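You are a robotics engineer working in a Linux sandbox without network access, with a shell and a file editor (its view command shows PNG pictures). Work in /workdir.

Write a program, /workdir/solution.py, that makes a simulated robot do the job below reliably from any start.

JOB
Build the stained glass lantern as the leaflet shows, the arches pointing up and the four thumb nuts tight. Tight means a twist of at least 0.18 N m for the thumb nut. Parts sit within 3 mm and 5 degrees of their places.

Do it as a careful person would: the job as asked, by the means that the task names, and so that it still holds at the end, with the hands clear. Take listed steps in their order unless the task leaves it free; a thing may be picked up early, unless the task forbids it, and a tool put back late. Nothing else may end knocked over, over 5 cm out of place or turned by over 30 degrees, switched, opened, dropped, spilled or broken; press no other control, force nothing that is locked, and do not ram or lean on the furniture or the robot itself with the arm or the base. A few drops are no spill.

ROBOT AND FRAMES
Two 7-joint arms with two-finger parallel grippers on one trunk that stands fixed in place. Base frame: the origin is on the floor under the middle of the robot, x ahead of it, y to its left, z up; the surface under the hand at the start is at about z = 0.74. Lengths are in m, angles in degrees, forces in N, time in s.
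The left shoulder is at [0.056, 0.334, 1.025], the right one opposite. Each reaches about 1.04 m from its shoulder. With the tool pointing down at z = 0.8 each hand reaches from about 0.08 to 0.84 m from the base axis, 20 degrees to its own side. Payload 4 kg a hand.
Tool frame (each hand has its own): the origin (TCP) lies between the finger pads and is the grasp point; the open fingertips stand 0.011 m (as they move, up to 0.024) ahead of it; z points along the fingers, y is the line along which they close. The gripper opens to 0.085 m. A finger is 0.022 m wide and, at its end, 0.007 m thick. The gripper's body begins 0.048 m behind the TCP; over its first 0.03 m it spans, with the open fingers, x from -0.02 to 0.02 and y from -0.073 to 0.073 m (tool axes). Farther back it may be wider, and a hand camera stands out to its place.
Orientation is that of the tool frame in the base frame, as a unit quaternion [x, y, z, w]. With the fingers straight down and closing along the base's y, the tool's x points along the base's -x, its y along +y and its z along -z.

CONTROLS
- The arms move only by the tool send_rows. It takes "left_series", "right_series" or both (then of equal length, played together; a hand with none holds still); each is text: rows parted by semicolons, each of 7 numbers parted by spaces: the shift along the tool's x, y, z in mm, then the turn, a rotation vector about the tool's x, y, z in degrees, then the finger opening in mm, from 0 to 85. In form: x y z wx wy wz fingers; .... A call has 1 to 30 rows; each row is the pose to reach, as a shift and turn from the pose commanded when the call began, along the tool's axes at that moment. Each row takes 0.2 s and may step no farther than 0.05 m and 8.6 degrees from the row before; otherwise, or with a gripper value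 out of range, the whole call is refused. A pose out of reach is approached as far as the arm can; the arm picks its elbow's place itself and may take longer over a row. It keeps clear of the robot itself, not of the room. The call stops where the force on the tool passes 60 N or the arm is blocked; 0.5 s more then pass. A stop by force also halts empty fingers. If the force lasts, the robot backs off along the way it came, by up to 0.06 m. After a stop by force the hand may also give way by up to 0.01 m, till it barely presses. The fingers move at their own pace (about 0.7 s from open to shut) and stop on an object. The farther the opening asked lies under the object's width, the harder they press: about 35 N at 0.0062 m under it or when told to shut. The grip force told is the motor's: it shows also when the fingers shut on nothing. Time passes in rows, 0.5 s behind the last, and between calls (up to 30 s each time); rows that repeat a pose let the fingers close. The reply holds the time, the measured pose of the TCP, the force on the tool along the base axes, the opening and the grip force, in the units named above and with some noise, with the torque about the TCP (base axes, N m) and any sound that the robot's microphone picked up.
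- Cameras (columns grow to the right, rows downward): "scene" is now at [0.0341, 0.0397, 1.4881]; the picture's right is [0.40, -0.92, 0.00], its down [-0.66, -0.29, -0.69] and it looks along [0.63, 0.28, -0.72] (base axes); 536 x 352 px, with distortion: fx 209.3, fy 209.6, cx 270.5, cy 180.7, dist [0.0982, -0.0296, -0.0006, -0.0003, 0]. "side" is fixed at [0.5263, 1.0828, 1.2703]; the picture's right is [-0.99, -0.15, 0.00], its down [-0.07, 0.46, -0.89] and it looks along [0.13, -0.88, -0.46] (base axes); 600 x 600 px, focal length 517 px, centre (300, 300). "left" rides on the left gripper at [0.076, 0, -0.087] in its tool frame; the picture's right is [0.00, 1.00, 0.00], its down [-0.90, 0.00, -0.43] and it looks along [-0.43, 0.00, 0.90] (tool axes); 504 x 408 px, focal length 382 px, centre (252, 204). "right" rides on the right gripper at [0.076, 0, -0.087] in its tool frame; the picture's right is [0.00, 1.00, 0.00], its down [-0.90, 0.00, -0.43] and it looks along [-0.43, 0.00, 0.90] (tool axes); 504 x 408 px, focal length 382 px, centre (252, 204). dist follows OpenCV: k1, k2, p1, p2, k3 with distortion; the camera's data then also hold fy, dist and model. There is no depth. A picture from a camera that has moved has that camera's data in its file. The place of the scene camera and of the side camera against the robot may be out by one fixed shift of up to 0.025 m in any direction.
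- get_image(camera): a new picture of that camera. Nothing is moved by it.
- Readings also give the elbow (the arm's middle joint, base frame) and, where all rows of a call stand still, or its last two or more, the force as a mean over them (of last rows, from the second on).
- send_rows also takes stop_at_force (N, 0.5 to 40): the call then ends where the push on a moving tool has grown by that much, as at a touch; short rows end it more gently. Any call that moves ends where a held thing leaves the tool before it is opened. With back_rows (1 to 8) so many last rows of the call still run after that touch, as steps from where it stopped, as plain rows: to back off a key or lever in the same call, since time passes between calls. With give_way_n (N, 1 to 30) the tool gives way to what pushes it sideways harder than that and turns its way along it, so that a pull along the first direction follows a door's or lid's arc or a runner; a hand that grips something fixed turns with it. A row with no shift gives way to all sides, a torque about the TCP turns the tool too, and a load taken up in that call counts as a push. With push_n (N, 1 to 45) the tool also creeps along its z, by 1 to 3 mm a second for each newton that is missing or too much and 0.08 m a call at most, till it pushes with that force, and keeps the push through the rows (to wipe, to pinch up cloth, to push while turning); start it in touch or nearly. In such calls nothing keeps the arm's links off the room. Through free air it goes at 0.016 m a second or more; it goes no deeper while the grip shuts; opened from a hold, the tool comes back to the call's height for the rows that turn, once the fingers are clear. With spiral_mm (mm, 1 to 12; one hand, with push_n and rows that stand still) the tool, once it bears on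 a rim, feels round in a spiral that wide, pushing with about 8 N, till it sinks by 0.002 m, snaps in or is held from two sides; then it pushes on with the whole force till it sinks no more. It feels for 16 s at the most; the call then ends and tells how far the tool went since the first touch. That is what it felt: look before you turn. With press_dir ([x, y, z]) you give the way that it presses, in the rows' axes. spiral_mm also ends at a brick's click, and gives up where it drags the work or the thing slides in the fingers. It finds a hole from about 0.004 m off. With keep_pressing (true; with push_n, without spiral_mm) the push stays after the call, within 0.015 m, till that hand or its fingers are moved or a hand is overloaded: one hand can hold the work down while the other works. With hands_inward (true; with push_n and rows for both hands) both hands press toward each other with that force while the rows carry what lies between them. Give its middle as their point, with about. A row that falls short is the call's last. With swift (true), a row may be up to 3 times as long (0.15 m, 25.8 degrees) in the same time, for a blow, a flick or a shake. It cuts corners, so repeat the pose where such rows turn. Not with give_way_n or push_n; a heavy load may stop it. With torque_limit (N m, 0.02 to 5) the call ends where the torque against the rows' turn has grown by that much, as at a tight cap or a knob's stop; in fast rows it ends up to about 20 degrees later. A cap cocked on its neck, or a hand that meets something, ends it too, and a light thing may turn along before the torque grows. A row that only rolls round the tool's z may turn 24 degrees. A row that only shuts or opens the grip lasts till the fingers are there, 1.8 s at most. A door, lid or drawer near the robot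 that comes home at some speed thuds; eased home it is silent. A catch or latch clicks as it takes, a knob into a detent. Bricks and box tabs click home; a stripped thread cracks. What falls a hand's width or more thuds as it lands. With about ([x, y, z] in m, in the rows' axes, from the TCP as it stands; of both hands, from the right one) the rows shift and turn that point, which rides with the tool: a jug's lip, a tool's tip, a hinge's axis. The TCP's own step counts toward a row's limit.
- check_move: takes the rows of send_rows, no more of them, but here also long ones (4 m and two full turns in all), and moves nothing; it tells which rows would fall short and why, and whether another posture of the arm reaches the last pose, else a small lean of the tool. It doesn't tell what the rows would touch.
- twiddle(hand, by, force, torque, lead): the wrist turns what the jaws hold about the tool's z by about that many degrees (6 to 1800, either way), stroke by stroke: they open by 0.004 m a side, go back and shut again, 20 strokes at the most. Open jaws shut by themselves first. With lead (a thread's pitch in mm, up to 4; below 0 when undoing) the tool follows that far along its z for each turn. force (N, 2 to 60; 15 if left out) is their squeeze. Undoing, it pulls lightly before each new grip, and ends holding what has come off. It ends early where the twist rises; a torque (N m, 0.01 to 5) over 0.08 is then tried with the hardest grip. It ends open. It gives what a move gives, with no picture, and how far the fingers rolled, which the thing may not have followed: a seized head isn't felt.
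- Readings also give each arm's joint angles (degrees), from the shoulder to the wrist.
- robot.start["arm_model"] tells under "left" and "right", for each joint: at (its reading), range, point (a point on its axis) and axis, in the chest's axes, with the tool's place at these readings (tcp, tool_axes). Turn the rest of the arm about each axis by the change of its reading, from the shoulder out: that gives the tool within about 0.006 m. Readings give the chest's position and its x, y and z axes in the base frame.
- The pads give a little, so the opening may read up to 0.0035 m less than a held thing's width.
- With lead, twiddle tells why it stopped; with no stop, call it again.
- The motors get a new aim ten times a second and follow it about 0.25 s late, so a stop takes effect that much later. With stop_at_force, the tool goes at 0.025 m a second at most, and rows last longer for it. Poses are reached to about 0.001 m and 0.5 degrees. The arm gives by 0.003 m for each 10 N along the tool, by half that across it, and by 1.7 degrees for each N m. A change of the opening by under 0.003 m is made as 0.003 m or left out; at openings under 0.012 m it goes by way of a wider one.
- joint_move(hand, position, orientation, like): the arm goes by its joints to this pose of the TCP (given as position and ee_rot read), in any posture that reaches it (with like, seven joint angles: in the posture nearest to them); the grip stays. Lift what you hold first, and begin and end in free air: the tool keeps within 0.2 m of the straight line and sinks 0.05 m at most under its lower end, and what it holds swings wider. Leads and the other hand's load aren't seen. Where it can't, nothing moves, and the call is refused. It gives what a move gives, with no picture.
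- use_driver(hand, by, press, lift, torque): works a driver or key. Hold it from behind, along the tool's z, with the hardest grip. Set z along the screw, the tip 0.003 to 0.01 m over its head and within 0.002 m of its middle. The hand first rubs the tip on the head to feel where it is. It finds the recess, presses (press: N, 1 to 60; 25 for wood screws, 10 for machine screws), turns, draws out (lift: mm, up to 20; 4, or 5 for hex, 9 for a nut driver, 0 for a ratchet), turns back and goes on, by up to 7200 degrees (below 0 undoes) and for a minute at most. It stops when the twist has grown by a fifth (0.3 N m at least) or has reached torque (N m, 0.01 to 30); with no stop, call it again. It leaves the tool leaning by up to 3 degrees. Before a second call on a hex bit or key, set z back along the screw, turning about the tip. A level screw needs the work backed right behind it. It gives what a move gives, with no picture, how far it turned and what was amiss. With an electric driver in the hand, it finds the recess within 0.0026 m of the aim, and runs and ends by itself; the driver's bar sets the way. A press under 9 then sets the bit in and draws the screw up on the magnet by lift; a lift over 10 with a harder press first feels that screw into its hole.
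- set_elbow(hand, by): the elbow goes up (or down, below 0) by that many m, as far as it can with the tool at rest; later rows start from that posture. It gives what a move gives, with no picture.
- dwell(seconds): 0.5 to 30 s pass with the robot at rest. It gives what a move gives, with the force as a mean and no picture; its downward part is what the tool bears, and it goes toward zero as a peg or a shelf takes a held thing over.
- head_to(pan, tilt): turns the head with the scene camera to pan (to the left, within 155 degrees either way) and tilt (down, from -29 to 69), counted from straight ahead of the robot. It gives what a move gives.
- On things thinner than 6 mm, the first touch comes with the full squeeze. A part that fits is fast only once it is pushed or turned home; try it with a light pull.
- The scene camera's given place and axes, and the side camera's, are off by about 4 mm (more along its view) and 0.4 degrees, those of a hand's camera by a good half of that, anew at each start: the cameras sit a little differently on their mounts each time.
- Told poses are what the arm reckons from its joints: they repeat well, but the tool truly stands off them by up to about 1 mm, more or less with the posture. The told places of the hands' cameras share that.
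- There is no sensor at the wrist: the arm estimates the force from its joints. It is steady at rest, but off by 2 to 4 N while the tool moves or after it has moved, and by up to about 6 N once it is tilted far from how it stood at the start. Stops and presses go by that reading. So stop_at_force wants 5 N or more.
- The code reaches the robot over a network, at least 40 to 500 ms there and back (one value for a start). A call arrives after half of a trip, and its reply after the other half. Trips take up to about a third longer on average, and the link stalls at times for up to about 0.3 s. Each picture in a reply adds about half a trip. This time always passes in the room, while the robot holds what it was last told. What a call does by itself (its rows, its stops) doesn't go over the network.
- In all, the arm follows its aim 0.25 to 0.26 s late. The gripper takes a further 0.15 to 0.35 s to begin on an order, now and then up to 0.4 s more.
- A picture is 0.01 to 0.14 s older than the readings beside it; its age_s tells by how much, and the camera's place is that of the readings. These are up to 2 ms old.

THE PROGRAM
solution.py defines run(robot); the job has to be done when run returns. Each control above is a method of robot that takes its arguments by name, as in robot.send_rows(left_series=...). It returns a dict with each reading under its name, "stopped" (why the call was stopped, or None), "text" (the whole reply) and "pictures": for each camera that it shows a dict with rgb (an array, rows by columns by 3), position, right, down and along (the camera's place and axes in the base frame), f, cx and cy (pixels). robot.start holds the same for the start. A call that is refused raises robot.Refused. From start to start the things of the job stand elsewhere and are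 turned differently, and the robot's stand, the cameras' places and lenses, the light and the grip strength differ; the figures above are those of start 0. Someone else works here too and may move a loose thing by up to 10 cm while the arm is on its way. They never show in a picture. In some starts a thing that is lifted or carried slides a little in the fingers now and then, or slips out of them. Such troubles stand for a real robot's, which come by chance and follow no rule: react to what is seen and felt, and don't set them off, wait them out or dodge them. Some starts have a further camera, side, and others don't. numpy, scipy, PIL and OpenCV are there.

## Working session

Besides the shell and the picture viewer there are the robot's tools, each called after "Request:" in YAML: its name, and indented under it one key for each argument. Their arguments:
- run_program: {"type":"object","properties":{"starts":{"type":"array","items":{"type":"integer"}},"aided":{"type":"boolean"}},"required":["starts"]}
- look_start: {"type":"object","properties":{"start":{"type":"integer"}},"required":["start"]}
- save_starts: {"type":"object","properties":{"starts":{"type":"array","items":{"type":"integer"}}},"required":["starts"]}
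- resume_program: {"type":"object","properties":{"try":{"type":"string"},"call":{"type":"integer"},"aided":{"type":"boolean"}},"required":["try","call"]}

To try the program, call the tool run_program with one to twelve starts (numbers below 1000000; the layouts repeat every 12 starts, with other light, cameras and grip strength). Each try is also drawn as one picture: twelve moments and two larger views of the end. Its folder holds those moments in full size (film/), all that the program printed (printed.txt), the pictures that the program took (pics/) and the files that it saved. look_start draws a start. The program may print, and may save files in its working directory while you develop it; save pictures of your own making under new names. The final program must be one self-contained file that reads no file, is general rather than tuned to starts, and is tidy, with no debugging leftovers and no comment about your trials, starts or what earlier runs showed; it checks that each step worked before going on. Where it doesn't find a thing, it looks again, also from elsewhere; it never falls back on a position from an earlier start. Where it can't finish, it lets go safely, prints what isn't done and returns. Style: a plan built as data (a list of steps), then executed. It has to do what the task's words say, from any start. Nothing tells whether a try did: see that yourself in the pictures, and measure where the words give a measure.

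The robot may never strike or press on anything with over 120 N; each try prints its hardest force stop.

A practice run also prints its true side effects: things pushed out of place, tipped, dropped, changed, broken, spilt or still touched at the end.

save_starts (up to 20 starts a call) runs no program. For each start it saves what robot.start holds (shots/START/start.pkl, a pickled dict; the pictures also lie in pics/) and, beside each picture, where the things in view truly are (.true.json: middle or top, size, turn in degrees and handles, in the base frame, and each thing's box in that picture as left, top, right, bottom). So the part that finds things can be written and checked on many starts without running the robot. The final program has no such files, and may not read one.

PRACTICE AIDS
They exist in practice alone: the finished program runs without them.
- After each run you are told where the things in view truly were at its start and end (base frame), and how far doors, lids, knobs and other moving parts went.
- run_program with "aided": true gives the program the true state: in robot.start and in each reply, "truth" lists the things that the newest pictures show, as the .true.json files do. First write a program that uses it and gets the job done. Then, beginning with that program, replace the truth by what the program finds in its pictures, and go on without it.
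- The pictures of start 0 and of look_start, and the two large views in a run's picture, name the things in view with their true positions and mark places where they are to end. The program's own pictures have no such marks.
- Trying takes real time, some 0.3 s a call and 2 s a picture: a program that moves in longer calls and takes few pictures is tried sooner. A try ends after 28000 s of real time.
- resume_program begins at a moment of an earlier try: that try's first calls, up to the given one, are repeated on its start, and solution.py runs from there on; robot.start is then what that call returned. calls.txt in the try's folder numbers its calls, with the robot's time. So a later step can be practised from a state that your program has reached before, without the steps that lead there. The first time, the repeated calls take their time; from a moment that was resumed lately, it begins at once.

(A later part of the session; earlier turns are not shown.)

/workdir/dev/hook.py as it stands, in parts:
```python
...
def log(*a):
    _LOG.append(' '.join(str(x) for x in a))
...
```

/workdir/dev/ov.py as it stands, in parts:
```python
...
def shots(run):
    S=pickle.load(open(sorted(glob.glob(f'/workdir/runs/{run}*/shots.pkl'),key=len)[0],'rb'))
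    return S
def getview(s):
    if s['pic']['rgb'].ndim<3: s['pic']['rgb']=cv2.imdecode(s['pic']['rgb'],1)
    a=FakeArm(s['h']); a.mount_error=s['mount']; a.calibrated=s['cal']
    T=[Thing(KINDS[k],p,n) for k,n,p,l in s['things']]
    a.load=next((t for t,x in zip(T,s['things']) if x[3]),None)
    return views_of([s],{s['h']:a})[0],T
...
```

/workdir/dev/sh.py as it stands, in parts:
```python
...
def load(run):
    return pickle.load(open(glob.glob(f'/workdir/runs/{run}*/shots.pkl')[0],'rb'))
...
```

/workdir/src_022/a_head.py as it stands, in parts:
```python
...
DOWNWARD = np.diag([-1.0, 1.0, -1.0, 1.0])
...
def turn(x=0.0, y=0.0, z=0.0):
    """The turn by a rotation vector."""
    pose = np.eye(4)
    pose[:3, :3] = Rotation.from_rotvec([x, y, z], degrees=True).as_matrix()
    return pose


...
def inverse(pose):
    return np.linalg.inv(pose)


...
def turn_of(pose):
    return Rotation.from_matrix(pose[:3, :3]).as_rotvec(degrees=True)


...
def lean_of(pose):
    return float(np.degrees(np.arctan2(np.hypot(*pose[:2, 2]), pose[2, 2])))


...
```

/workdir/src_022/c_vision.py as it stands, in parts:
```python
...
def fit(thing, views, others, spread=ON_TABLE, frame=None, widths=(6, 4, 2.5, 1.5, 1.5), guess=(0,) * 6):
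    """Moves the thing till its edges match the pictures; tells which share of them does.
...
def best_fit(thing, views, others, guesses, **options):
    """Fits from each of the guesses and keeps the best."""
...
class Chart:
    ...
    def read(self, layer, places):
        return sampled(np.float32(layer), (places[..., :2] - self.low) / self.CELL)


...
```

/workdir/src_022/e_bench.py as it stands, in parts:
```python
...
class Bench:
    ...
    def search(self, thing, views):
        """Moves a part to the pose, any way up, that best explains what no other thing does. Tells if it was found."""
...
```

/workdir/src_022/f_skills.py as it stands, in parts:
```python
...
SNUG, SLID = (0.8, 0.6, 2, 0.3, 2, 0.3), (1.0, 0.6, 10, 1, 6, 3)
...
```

```bash
cd /workdir && for r in 78 92; do echo == $r; awk '/^\* mount/{f=($3=="green")} f' runs/022_start$r/log.txt | sed 's/array//g; s/  */ /g' | cut -c1-170 | grep -v ">> send"; done; ls runs/022_start72/film
```

```text
== 78
* mount green pane | call 193 v 67 t 448.7
 fit v67 pane rack 0.91 n 911 d [-0.38 0.29 -0.44 0. 0. 0.11] at [636.34 230.22 739.87 0. -0. -87.32]
 fit v67 green pane 0.86 n 201 d [-0.66 -0.46 -0.05 -0.16 0.53 -0.15] at [713.6 233.4 746.26 -0.16 0.53 -87.47]
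 fit v68 pane rack 0.88 n 664 d [ 0.19 -0.28 -0.48 0. -0. 0.02] at [636.53 229.94 739.83 0. -0. -87.3 ]
 fit v68 green pane 0.87 n 200 d [ 0.08 -0.15 -0. 0.02 -0.05 -0.01] at [713.86 233. 746.26 -0.15 0.48 -87.47]
 take ('left', 'tilt 0 roll -79 bend 73 spare 62 gap 4.0', ([ 0.3, -0.4, 0.8]), ([ -6.8, 66.7, -49.8, 47.2, 45.4, 80.2, 60.1]), 'call', 200)
 fit v69 green pane 0.80 n 172 d [-0.19 0.21 0.12 -0.12 1.24 -0.22] at [619.67 -32.54 888.98 0.2 -1.31 -3.42]
 best v69 green pane 0.89 d [ 0.05 0.19 9.56 -0.17 -0.15 -0.21]
 see_load ('slide', ([ 1.77, -0.4 , -0.5 , -0.12, -1.24, 0.22]))
 fit v69 base 0.88 n 1845 d [-0.25 0.49 -0.42 -0. 0. 0.07] at [624.26 72.86 739.41 -0. 0. 176.48]
 fit v70 base 0.90 n 1567 d [ 0.16 -0.49 0.05 -0. 0. -0.05] at [624.42 72.37 740.05 -0. 0. 176.43]
 fit v70 post 0.98 n 41 d [ 0.02 -0.2 0. -0.01 -0. 1.18] at [575.64 29.54 753.05 0.01 0. 177.61]
 fit v70 post 0.87 n 266 d [-0.04 -0.05 -0.14 -0.01 -0.02 0.03] at [667.46 23.66 752.92 0.01 0.02 176.46]
 fit v71 base 0.90 n 1572 d [-0.03 0.06 -0.05 -0. 0. -0.02] at [624.38 72.44 739.95 -0. 0. 176.41]
 fit v71 post 0.91 n 47 d [ 0.05 -0.19 0. -0.01 -0. 1.2 ] at [575.56 29.62 752.95 0.01 0. 177.6 ]
 fit v71 post 0.91 n 259 d [-0.11 -0.13 -0.16 -0.01 -0.03 -0.27] at [667.48 23.78 752.78 0.01 0.03 176.14]
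 fit v72 base 0.89 n 1572 d [-0.01 -0.04 -0.01 -0. 0. -0.02] at [624.37 72.4 739.99 -0. 0. 176.39]
 fit v72 post 0.92 n 48 d [ 0.05 -0.17 0. -0.01 -0. 1.07] at [575.53 29.58 752.99 0.01 0. 177.46]
 fit v72 post 0.88 n 259 d [-0.08 -0.18 -0.17 -0. -0.03 -0.29] at [667.43 23.78 752.82 0.01 0.03 176.1 ]
 fit v73 base 0.88 n 1572 d [-0.19 0.01 0.06 -0. 0. 0.01] at [624.18 72.41 740.06 -0. 0. 176.4 ]
 fit v73 post 0.98 n 49 d [ 0.05 -0.18 0. -0.02 -0. 1.17] at [575.34 29.61 753.06 0.02 0. 177.57]
 fit v73 post 0.83 n 259 d [-0.13 -0.15 -0.19 -0.01 -0.03 0.22] at [667.29 23.77 752.87 0.01 0.03 176.62]
 fit v74 base 0.89 n 1571 d [ 0.05 0.01 0.07 -0. 0. -0.04] at [624.23 72.42 740.07 -0. 0. 176.37]
 fit v74 post 0.94 n 47 d [ 0.05 -0.22 0. -0.01 -0. 1.37] at [575.37 29.67 753.07 0.01 0. 177.74]
 fit v74 post 0.83 n 261 d [-0.08 -0.22 -0.16 -0.01 -0.02 -0.17] at [667.27 23.84 752.91 0.01 0.02 176.19]
 fit v75 base 0.89 n 1566 d [ 0.14 -0.19 0.11 -0. 0. 0.03] at [624.37 72.23 740.11 -0. 0. 176.39]
 fit v75 post 0.96 n 45 d [ 0.05 -0.23 0. -0. -0. 1.39] at [575.53 29.46 753.11 0. 0. 177.78]
 fit v75 post 0.85 n 258 d [-0.17 -0.3 -0.18 -0.03 -0.03 -0.81] at [667.52 23.77 752.93 0.03 0.02 175.58]
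 align (([ 0.16, 0.33, 1.76, -0.32, 0.27, 0.21]), 'spare 41', ([ 0. , 0.5, 16.1]), 'call', 217)
 lower ('17.0 went 2.80', 'F', ([-1.4, 1.2, 0.3]), 'stopped in row 7 (left hand): the force on the tool changed by as much as was asked; the c')
 lower ('17.0 went 0.10', 'F', ([-2. , 1.2, 0.1]), 'stopped in row 7 (left hand): the force on the tool changed by as much as was asked; the c')
 lower ('17.0 went 0.50', 'F', ([-1.3, 0.6, -0.1]), 'stopped in row 7 (left hand): the force on the tool changed by as much as was asked; the c')
 lower ('17.0 went 0.20', 'F', ([-1.3, 0.9, 1. ]), 'stopped in row 7 (left hand): the force on the tool changed by as much as was asked; the c')
 lower ('17.0 went 0.20', 'F', ([-1.1, 0.3, 1.3]), 'stopped in row 7 (left hand): the force on the tool changed by as much as was asked; the c')
 lower ('17.0 went 0.20', 'F', ([-0.7, 0.3, 0.5]), 'stopped in row 7 (left hand): the force on the tool changed by as much as was asked; the c')
 lower ('17.0 went 0.60', 'F', ([-0.9, 0. , 0. ]), 'stopped in row 7 (left hand): the force on the tool changed by as much as was asked; the c')
 lower ('17.0 went 0.10', 'F', ([-1.8, 0.8, -0.6]), 'stopped in row 6 (left hand): the force on the tool changed by as much as was asked; the c')
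 lower ('17.0 went 0.20', 'F', ([-1.7, -0.1, -1.1]), 'stopped in row 7 (left hand): the force on the tool changed by as much as was asked; the c')
!! TROUBLE in mount : the green pane does not go in | call 235 v 76
* free_hands | call 235 v 76 t 533.4
* mount green pane | call 235 v 76 t 533.4
 fit v76 green pane 0.48 n 173 d [ 0.15 0.01 0.9 0. -0.54 -0.1 ] at [611.29 -30.6 879.64 0.88 1.14 -3.61]
 best v76 green pane 0.93 d [ 0.61 0.06 11.03 -0.06 -6.93 -0.15]
 see_load ('slide', ([ -8.5 , -0.58, -11.03, -0.17, 5.7 , 0.38]))
 fit v76 base 0.88 n 1782 d [-0.22 0.48 -0.36 -0. 0. -0.03] at [624.14 72.72 739.75 -0. 0. 176.36]
 fit v77 base 0.85 n 1571 d [ 0.18 -0.4 -0.03 -0. 0. -0.05] at [624.33 72.32 739.97 -0. 0. 176.31]
 fit v77 post 0.83 n 35 d [ 0.02 -0.18 0. -0.01 -0. 1.07] at [575.46 29.56 752.97 0.01 0. 177.38]
 fit v77 post 0.83 n 264 d [-0.08 -0.24 -0.09 -0.02 -0.02 0.28] at [667.33 23.73 752.89 0.02 0.02 176.6 ]
 fit v78 base 0.86 n 1564 d [ 0.07 0.09 0.18 -0. 0. -0.03] at [624.4 72.41 740.18 -0. 0. 176.29]
 fit v78 post 0.89 n 36 d [ 0.03 -0.15 0. -0.01 -0. 0.97] at [575.5 29.66 753.18 0.01 0. 177.25]
 fit v78 post 0.79 n 256 d [-0.06 -0.33 -0.08 -0.01 -0.03 -0.71] at [667.35 23.87 753.1 0.01 0.03 175.58]
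 align (([ 0.19, 0.23, 0.3 , 0.37, -0.09, -0.24]), 'spare 72', ([-1.3, 0.4, -0.9]), 'call', 242)
 lower ('17.0 went 17.10', 'F', ([-1.7, 1.3, -1.6]), '')
 lower ('92.2 went 92.60', 'F', ([-2.7, -0.6, -0.8]), '')
 fit v79 base 0.83 n 1470 d [-0.11 -0.17 0.18 0. 0. 0.05] at [624.29 72.24 740.18 0. 0. 176.34]
 fit v79 green pane 0.72 n 54 d [-0. -0.04 -0.47 0.12 -0.01 0.04] at [621.35 26.29 757.71 0.12 -0.01 176.38]
== 92
* mount green pane | call 170 v 60 t 396.0
* study_base left | call 170 v 60 t 396.0
 fit v60 base 0.65 n 2031 d [ 0.69 -2.13 0.63 -0. -0. 0.08] at [591.62 -4.58 740.41 -0. -0. 162.34]
 fit v61 base 0.73 n 2034 d [ 0.81 0.83 0.1 -0. -0. 0.08] at [592.43 -3.75 739.88 -0. -0. 162.42]
 fit v62 base 0.78 n 2042 d [-0.69 1.01 0.27 0. -0. -0.01] at [591.73 -2.74 740.05 -0. -0. 162.42]
 fit v63 base 0.75 n 2037 d [-0.9 0.05 0.18 0. 0. -0.08] at [590.83 -2.69 739.96 -0. -0. 162.34]
 fit v64 base 0.76 n 2046 d [-0.33 -1.19 0.16 -0. 0. 0.09] at [590.5 -3.88 739.94 -0. -0. 162.43]
 calib [-0.15 -0.26 0.23 -0.03 0.25 0.14]
 fit v65 pane rack 0.79 n 718 d [-0.61 0.78 0.27 0. -0. -0.08] at [692.79 156.5 740.14 0. -0. -87.94]
 fit v65 green pane 0.63 n 164 d [ 0.11 0.07 -0.01 0.11 0.08 0.32] at [770.86 159.37 745.86 0.11 0.08 -87.62]
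 fit v66 pane rack 0.84 n 484 d [-0.16 0.31 0.43 -0. -0. 0.1 ] at [692.63 156.81 740.3 -0. -0. -87.84]
 fit v66 green pane 0.67 n 164 d [ 0.59 0.16 0.04 0.08 -0.37 -0.21] at [771.28 159.98 745.9 0.19 -0.29 -87.73]
 take ('left', 'tilt 20 roll -83 bend 74 spare 33 gap 4.0', ([-0.9, -0.3, 2.2]), ([ -2.2, 68.8, -29. , 34.7, 8.1, 73.2, 78.4]), 'call', 189)
 fit v67 green pane 0.89 n 166 d [-0.47 -0.24 0.29 0.18 1.68 -0.05] at [ 562. -106.43 889.43 -0.91 -2.09 -17.65]
 see_load ('slide', ([ 2.13, 0.54, 0.25, 0.18, -1.68, 0.05]))
 fit v67 base 0.81 n 1774 d [ 0.07 -0.2 0.31 -0. 0. -0.09] at [591.42 -3.82 740.1 -0. -0. 162.26]
 fit v68 base 0.63 n 1078 d [-0.34 -0.07 -0.21 -0. -0. 0.17] at [591.08 -3.9 739.79 -0. -0. 162.43]
 fit v68 post 0.00 n 0 d [ 0. -0. 0. 0. 0. 0.] at [533.34 -33.87 752.79 -0. -0. 162.43]
 fit v68 post 0.94 n 96 d [ 0.03 -0.08 -0.04 0. -0. -0.1 ] at [621.05 -61.55 752.75 0. 0. 162.33]
 fit v69 base 0.65 n 1075 d [ 0.08 0.09 -0.1 -0. -0. 0.06] at [591.16 -3.81 739.9 -0. -0. 162.49]
 fit v69 post 0.00 n 0 d [ 0. 0. 0. 0. -0. -0.] at [533.45 -33.83 752.9 -0. -0. 162.49]
 fit v69 post 0.92 n 102 d [ 0.07 -0.1 -0.04 -0. -0. 0.14] at [621.15 -61.4 752.86 0. 0. 162.63]
 fit v70 base 0.65 n 1067 d [ 0.15 -0.35 -0.2 -0. -0. 0. ] at [591.31 -4.16 739.8 -0. -0. 162.49]
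 fit v70 post 0.00 n 0 d [ 0. 0. 0. -0. -0. 0.] at [533.6 -34.18 752.8 -0. -0. 162.49]
 fit v70 post 0.95 n 96 d [ 0.08 -0.08 -0.03 -0. -0. -0.06] at [621.29 -61.76 752.76 0. 0. 162.43]
 fit v71 base 0.65 n 1076 d [ 0.09 0.35 0.01 -0. -0. -0.04] at [591.4 -3.8 740.01 -0. -0. 162.45]
 fit v71 post 0.00 n 0 d [ 0. -0. 0. -0. -0. 0.] at [533.68 -33.79 753.01 -0. -0. 162.45]
 fit v71 post 0.90 n 102 d [ 0.08 -0.08 -0.03 -0. -0. 0.04] at [621.34 -61.43 752.97 0. 0. 162.5 ]
 align (([-0.14, 0.09, -0.08, -0.2 , -0.33, -0.14]), 'spare 142', ([ 1.5, -0.1, 1.5]), 'call', 201)
 lower ('17.0 went 4.70', 'F', ([ 1.3, -0.1, 3.5]), 'stopped in row 10 (left hand): the force on the tool changed by as much as was asked; the ')
 lower ('17.0 went 5.00', 'F', ([1.2, 0.6, 2.1]), 'stopped in row 11 (left hand): the force on the tool changed by as much as was asked; the ')
 lower ('17.0 went 4.80', 'F', ([2.3, 1. , 2.8]), 'stopped in row 8 (left hand): the force on the tool changed by as much as was asked; the c')
 lower ('17.0 went 4.70', 'F', ([ 3. , -0.3, 2.3]), 'stopped in row 11 (left hand): the force on the tool changed by as much as was asked; the ')
 lower ('17.0 went 4.60', 'F', ([ 1.1, -0.8, 3.7]), 'stopped in row 9 (left hand): the force on the tool changed by as much as was asked; the c')
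 lower ('17.0 went 5.10', 'F', ([2.5, 0.7, 1.7]), 'stopped in row 9 (left hand): the force on the tool changed by as much as was asked; the c')
 lower ('17.0 went 5.30', 'F', ([ 1.6, -0.8, 3.5]), 'stopped in row 9 (left hand): the force on the tool changed by as much as was asked; the c')
 lower ('17.0 went 4.40', 'F', ([0.7, 0.4, 2.6]), 'stopped in row 10 (left hand): the force on the tool changed by as much as was asked; the ')
 lower ('17.0 went 4.80', 'F', ([ 0.6, -0.2, 2.7]), 'stopped in row 9 (left hand): the force on the tool changed by as much as was asked; the c')
!! TROUBLE in mount : the green pane does not go in | call 219 v 72
* free_hands | call 219 v 72 t 509.9
* mount green pane | call 219 v 72 t 509.9
 fit v72 green pane 0.90 n 168 d [ 0.23 0.04 0.42 -0.02 -0.34 -0.04] at [ 559.39 -105.98 889.33 -0.11 0.27 -17.6 ]
 see_load ('slide', ([ 1.81, 0.48, -0.21, 0.16, -1.34, 0.08]))
 fit v72 base 0.77 n 1582 d [-0.01 -0.13 -0.16 -0. 0. -0.11] at [591.4 -3.93 739.85 -0. 0. 162.34]
 fit v73 base 0.66 n 1081 d [-0.09 0.06 -0.03 -0. -0. 0.11] at [591.31 -3.87 739.97 -0. -0. 162.45]
 fit v73 post 0.00 n 0 d [ 0. -0. -0. 0. 0. -0.] at [533.58 -33.86 752.97 -0. -0. 162.45]
 fit v73 post 0.92 n 96 d [ 0.14 -0.09 -0.04 0. -0. 0.43] at [621.2 -61.47 752.93 0. 0. 162.88]
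 fit v74 base 0.63 n 1070 d [ 0.01 -0.19 -0.17 -0. -0. 0.02] at [591.32 -4.06 739.83 -0. -0. 162.47]
 fit v74 post 0.00 n 0 d [0. 0. 0. 0. 0. 0.] at [533.6 -34.07 752.83 -0. -0. 162.47]
 fit v74 post 0.90 n 98 d [ 0.14 -0.08 -0.04 0. -0. 0.67] at [621.21 -61.67 752.79 0. 0. 163.14]
 fit v75 base 0.63 n 1122 d [ 0.05 -0.12 -0.02 -0. -0. -0.01] at [591.37 -4.19 739.98 -0. -0. 162.46]
 fit v75 post 0.00 n 0 d [-0. -0. -0. -0. -0. 0.] at [533.65 -34.19 752.98 -0. -0. 162.46]
 fit v75 post 0.92 n 105 d [ 0.16 -0.06 -0.05 0. -0. 0.61] at [621.23 -61.81 752.93 0. 0. 163.07]
 fit v76 base 0.63 n 1113 d [-0.02 0.27 0.12 -0. 0. -0.03] at [591.35 -3.92 740.12 -0. 0. 162.43]
 fit v76 post 0.00 n 0 d [-0. -0. -0. -0. -0. -0.] at [533.61 -33.88 753.12 -0. 0. 162.43]
 fit v76 post 0.89 n 100 d [ 0.14 -0.08 -0.04 0. -0. 0.65] at [621.2 -61.54 753.07 0. 0. 163.08]
 fit v77 base 0.64 n 1116 d [-0.13 -0.03 -0.09 -0. 0. 0.02] at [591.22 -3.94 739.91 -0. 0. 162.45]
 fit v77 post 0.00 n 0 d [ 0. 0. -0. 0. 0. -0.] at [533.49 -33.93 752.91 -0. 0. 162.45]
 fit v77 post 0.90 n 103 d [ 0.11 -0.06 -0.04 0. -0. 0.93] at [621.11 -61.58 752.87 0. 0. 163.38]
 align (([-0.29, 0.42, 0.41, -0.05, -0.24, -0.05]), 'spare 143', ([1.8, 0.7, 3. ]), 'call', 232)
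 lower ('17.0 went 5.60', 'F', ([0.8, 0.6, 2.9]), 'stopped in row 12 (left hand): the force on the tool changed by as much as was asked; the ')
 lower ('17.0 went 4.70', 'F', ([0.1, 0.1, 2.3]), 'stopped in row 10 (left hand): the force on the tool changed by as much as was asked; the ')
 lower ('17.0 went 4.60', 'F', ([1. , 1.3, 4.7]), 'stopped in row 8 (left hand): the force on the tool changed by as much as was asked; the c')
 lower ('17.0 went 4.60', 'F', ([2. , 1.3, 3.4]), 'stopped in row 9 (left hand): the force on the tool changed by as much as was asked; the c')
 lower ('17.0 went 4.50', 'F', ([-0.3, 0.7, 2.2]), 'stopped in row 11 (left hand): the force on the tool changed by as much as was asked; the ')
 lower ('17.0 went 4.80', 'F', ([1.1, 1.5, 3.1]), 'stopped in row 11 (left hand): the force on the tool changed by as much as was asked; the ')
 lower ('17.0 went 17.50', 'F', ([ 0.1, -1.8, 2.7]), '')
 lower ('91.9 went 90.80', 'F', ([-0.5, 0.5, 2.5]), '')
 fit v78 base 0.75 n 1565 d [ 0.04 0.17 0.05 -0. -0. -0.17] at [591.26 -3.77 740.05 -0. -0. 162.28]
 fit v78 green pane 0.89 n 54 d [ 0.01 0.02 -0.52 -0.05 0.01 0.01] at [577.26 -47.57 757.53 -0.05 0.01 162.29]
00_0s.png
01_53s.png
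02_113s.png
03_163s.png
04_232s.png
05_368s.png
06_513s.png
07_799s.png
08_941s.png
09_1111s.png
10_1370s.png
11_1607s.png
```

View /workdir/runs/022_start78/film.png

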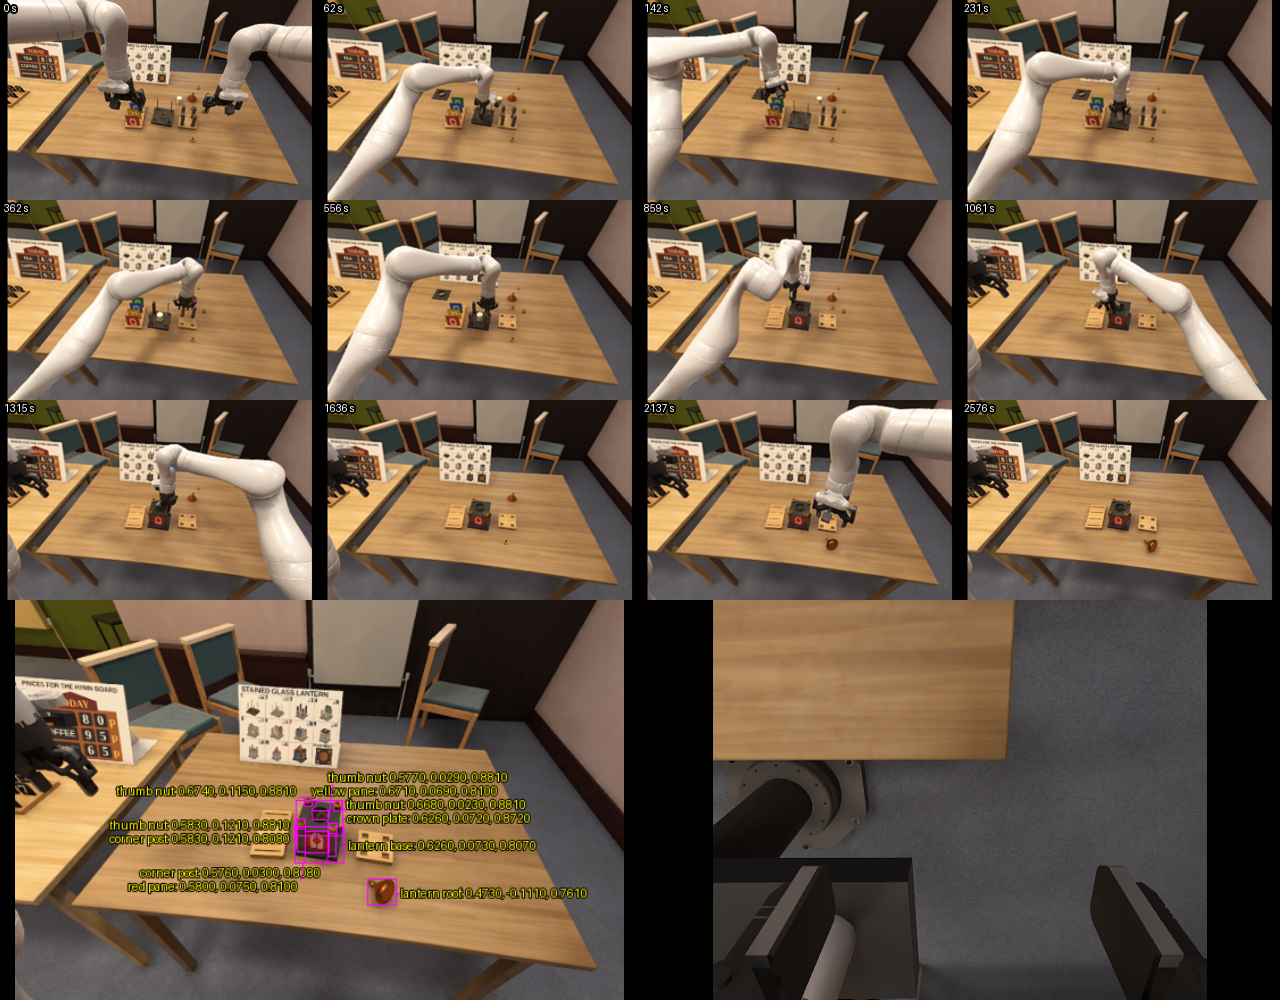

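```bash
cd /workdir && cat dev/plan.py | head -40; cat dev/t_recover.py; OMP_NUM_THREADS=1 python3 dev/ov.py 022_start92 66 67 71 72 77 78 -c 3 -s 1.25
```

```text
# offline: worlds of the 12 layouts
exec(open('/workdir/dev/lib.py').read())
class FR:
    class Refused(Exception): pass
    def __init__(s,n): s.start=pickle.load(open(f'/workdir/shots/{n}/start.pkl','rb'))
def world(n):
    b=Builder(FR(n),SEATS)
    try:
        th,bare=pickle.load(open(f'/tmp/W{n}.pkl','rb')); K={k.name:k for k,_ in KIT}
        for k,p in th: t=new_thing(K[k]); t.move_to(p); b.bench.things.append(t)
        b.bench.chart=Chart([],*TABLE_AREA); b.bench.bare=bare
    except FileNotFoundError:
        S=pickle.load(open(f'/workdir/runs/009_start{n}/shots.pkl','rb'))
        b.bench.take_stock(views_of(S))
        pickle.dump(([(t.kind.name,t.pose) for t in b.bench.things],b.bench.bare),open(f'/tmp/W{n}.pkl','wb'))
    T=truth(n)
    for p in b.bench.all_of(PANE): p.name=min([t for t in T if 'pane' in t['name']],key=lambda t:norm(np.array(t['centre'][:2])*1000-p.place[:2]))['name']
    tb=[t for t in T if 'base' in t['name']][0]; b.base.pose=placed(*b.base.place,tb['yaw'])
    for a in b.rig.arms: a.calibrated=True
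    return b
if __name__=='__main__':
    for n in range(12): b=world(n); print(n,b.base.place,[p.name for p in b.bench.all_of(PANE)],flush=True)
# offline: can the planner get each really dropped part back into its seat? (kinematic stand-in)
exec(open('/workdir/dev/mock.py').read().split("if __na"+"me__=='__main__':\n    for n in sys")[0])
KINDS={k.name:k for k in list(globals().values()) if isinstance(k,Kind)}
for n in map(int,sys.argv[1:]):
    d0=f'/workdir/runs/015_start{n}'; S=pickle.load(open(d0+'/shots.pkl','rb')); D=pickle.load(open(d0+'/drops.pkl','rb')); F=pickle.load(open(f'/tmp/F{n}.pkl','rb'))
    for k,d in enumerate(D):
        if not F[k][0]: continue
        b,m=mocked(n); P=b.bench
        seen=S[d['views'][-1]]['things']
        P.all_of(RACK)[0].move_to([p for kk,_,p,_ in seen if kk==RACK.name][0])
        i=next(i for i,s in enumerate(SEATS) if s.part==d['name'])
        for s in SEATS[:i]:
            t=next(p for p in P.pieces if p.name==s.part and p not in P.base.riders); P.put(t,P.base); t.move_to(P.base.pose@s.pose)
        t=min([p for p in P.pieces if p.name==d['name']],key=lambda p:norm(p.middle-Thing(p.kind,F[k][1]).middle)); P.put(t); t.pose=F[k][1]
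        for p in [p for p in P.pieces if p.name==d['name'] and p is not t and p.kind is NUT]: p.name='x'
        for p in P.all_of(POST):
            if p is not t and p not in P.base.riders: p.name='x'
        clash=inside(t.points(),[pl for o in P.pieces if o is not t for pl in o.solids()],-3).any()
        print(n,k,d['name'],'lean %.0f low %.0f'%(lean_of(t.pose),t.lowest-TABLE),'CLASH' if clash else '',end=' -> '); t0=time.time()
        try: b.mount(SEATS[i]); print('OK',end='')
        except Trouble as e: print('FAIL',e,end='')
        print(' cpu %.0f'%(time.time()-t0),flush=True)
```

View /workdir/v/m.png

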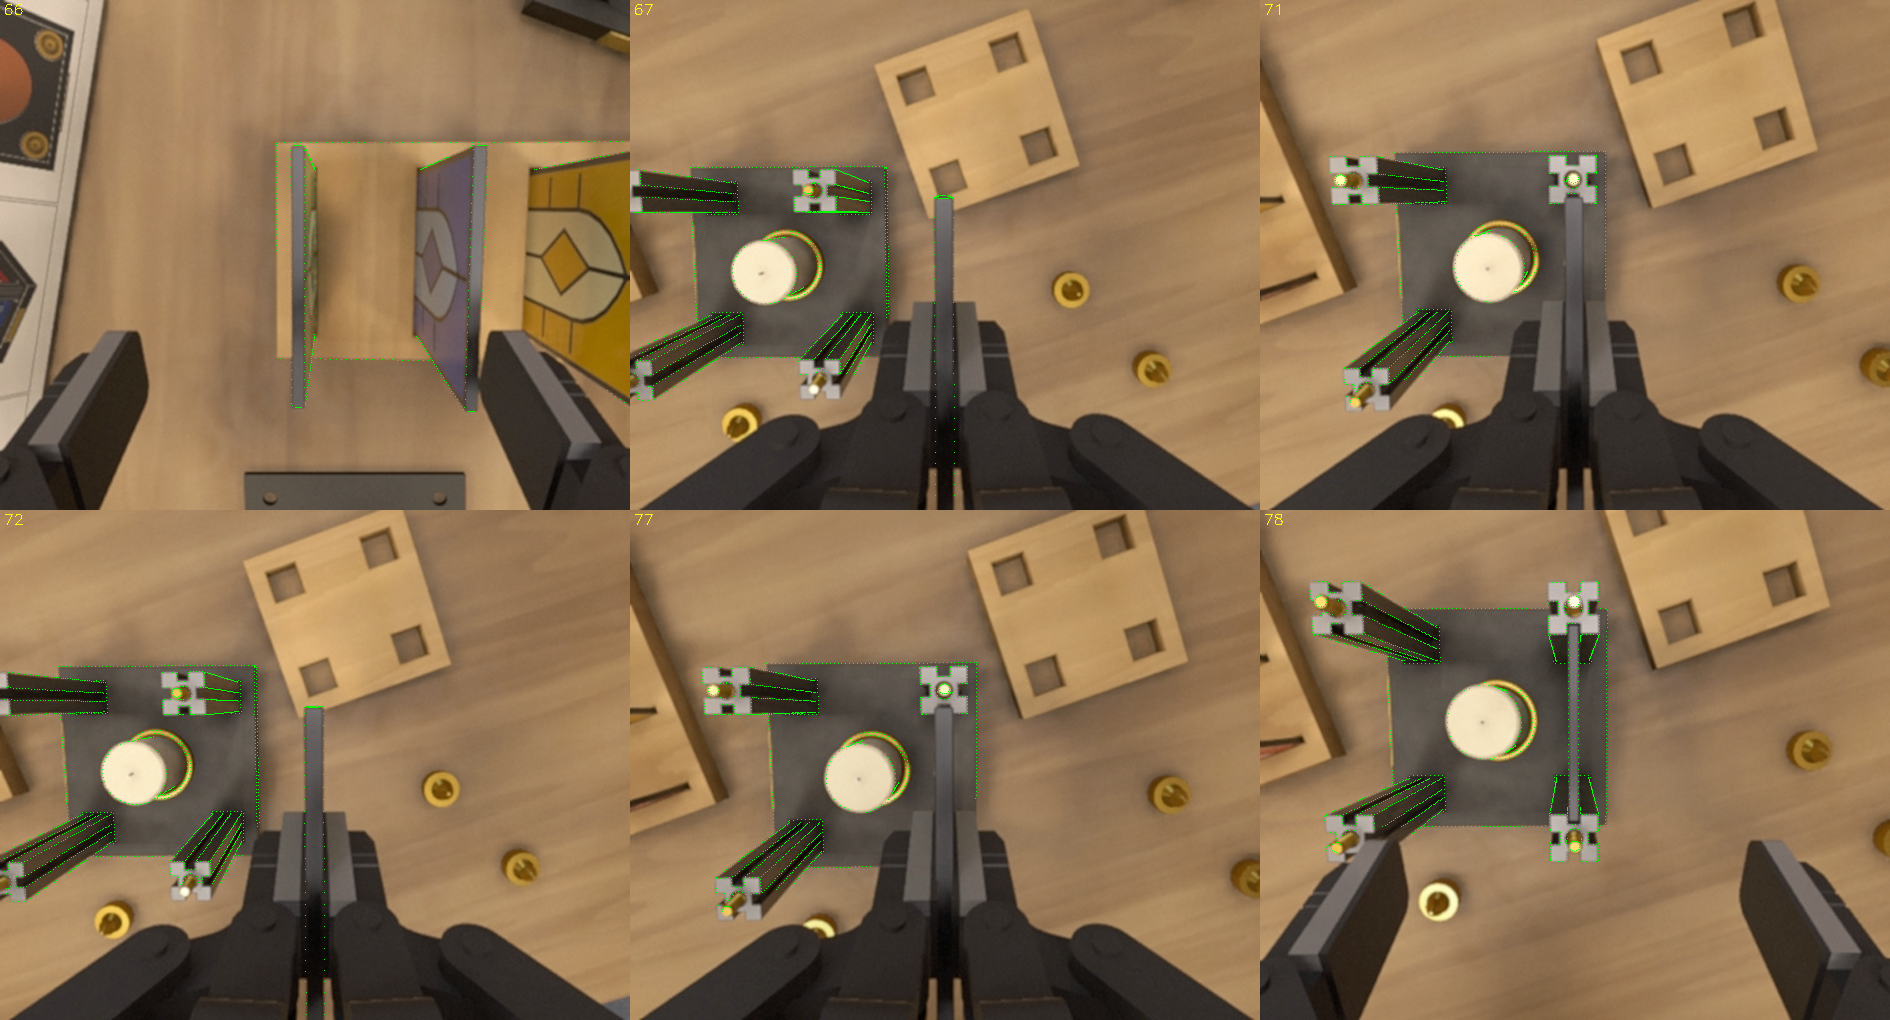

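```bash
cd /workdir && cat > dev/t_load.py <<'E'
exec(open('/workdir/dev/ov.py').read().split("if __name__")[0])
import re
np.set_printoptions(precision=1,suppress=True,floatmode='fixed',sign=' ')
kind=sys.argv[1]
def d(F,p,p0): T=inverse(F)@p@inverse(p0)@F; return np.r_[T[0,3],T[2,3],turn_of(T)[1]]
for run in sys.argv[2:]:
  for dd in sorted(glob.glob(f'/workdir/runs/{run}*')):
    if not os.path.exists(dd+'/shots.pkl'): continue
    S=pickle.load(open(dd+'/shots.pkl','rb')); L=open(dd+'/log.txt').read().split('\n')
    for j,l in enumerate(L):
        if not l.startswith('   see_load'): continue
        m=re.search(r'v(\d+) (.*?) \d',L[j-1]); i=int(m[1])
        if kind not in m[2]: continue
        went=[]
        for l2 in L[j+1:]:
            if l2.startswith(('*','   see_load')): break
            if l2.startswith('   lower'): a=re.search(r"'([\d.]+) went ([-\d.]+)",l2); went.append((float(a[1]),float(a[2])))
        v,T=getview(S[i]); t=v.load; p0=t.pose; F=v.tool@turn(y=np.degrees(np.arctan2(-v.tool[2,0],-v.tool[2,2]))); out=[]
        tilt=lean_of(inverse(t.pose)@v.tool@DOWNWARD)
        for sp in (SNUG,(0.8,0.6,2,0.3,0.6,0.3)):
            t.pose=p0; r=fit(t,[v],T,sp,F,(8,5,3,2,1.5,1.5)); out.append('%.2f %s'%(r,d(F,t.pose,p0)))
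        t.pose=p0
        if r<.9:
            r=best_fit(t,[v],T,[(0,0,z,0,w,0) for z in range(0,31,5) for w in (0,-7,7,-14,14,-22,22)],spread=SLID,frame=F,widths=(12,8,5,3,2,1.5)); out.append('%.2f %s'%(r,d(F,t.pose,p0)))
        else: out.append(' '*21)
        print(dd[-11:],'%3d'%i,'%2.0f'%tilt,*out,'n%d'%len(went),'left %.1f'%(went[-1][0]-1-went[-1][1]) if went else '',sep=' | ',flush=True)
E
(OMP_NUM_THREADS=1 python3 dev/t_load.py pane 022 > /tmp/l1.txt 2>&1 &  OMP_NUM_THREADS=1 python3 dev/t_load.py pane 021 016 > /tmp/l2.txt 2>&1; wait); cat /tmp/l1.txt /tmp/l2.txt | sed 's/_start//' | awk -F'|' '{s=$4; gsub(/[\[\]]/," ",s); split(s,a," "); if ($3>5 || a[1]<0.86 || a[4]*a[4]>0.5 || $6 ~ /[0-9]/) print}' | cut -c1-130; wc -l /tmp/l?.txt
```

```text
Traceback (most recent call last):
  File "/workdir/dev/t_load.py", line 8, in <module>
    if not os.path.exists(dd+'/shots.pkl'): continue
           ^^
NameError: name 'os' is not defined. Did you forget to import 'os'?
Traceback (most recent call last):
  File "/workdir/dev/t_load.py", line 8, in <module>
    if not os.path.exists(dd+'/shots.pkl'): continue
           ^^
NameError: name 'os' is not defined. Did you forget to import 'os'?
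  5 /tmp/l1.txt
  5 /tmp/l2.txt
 10 total
```

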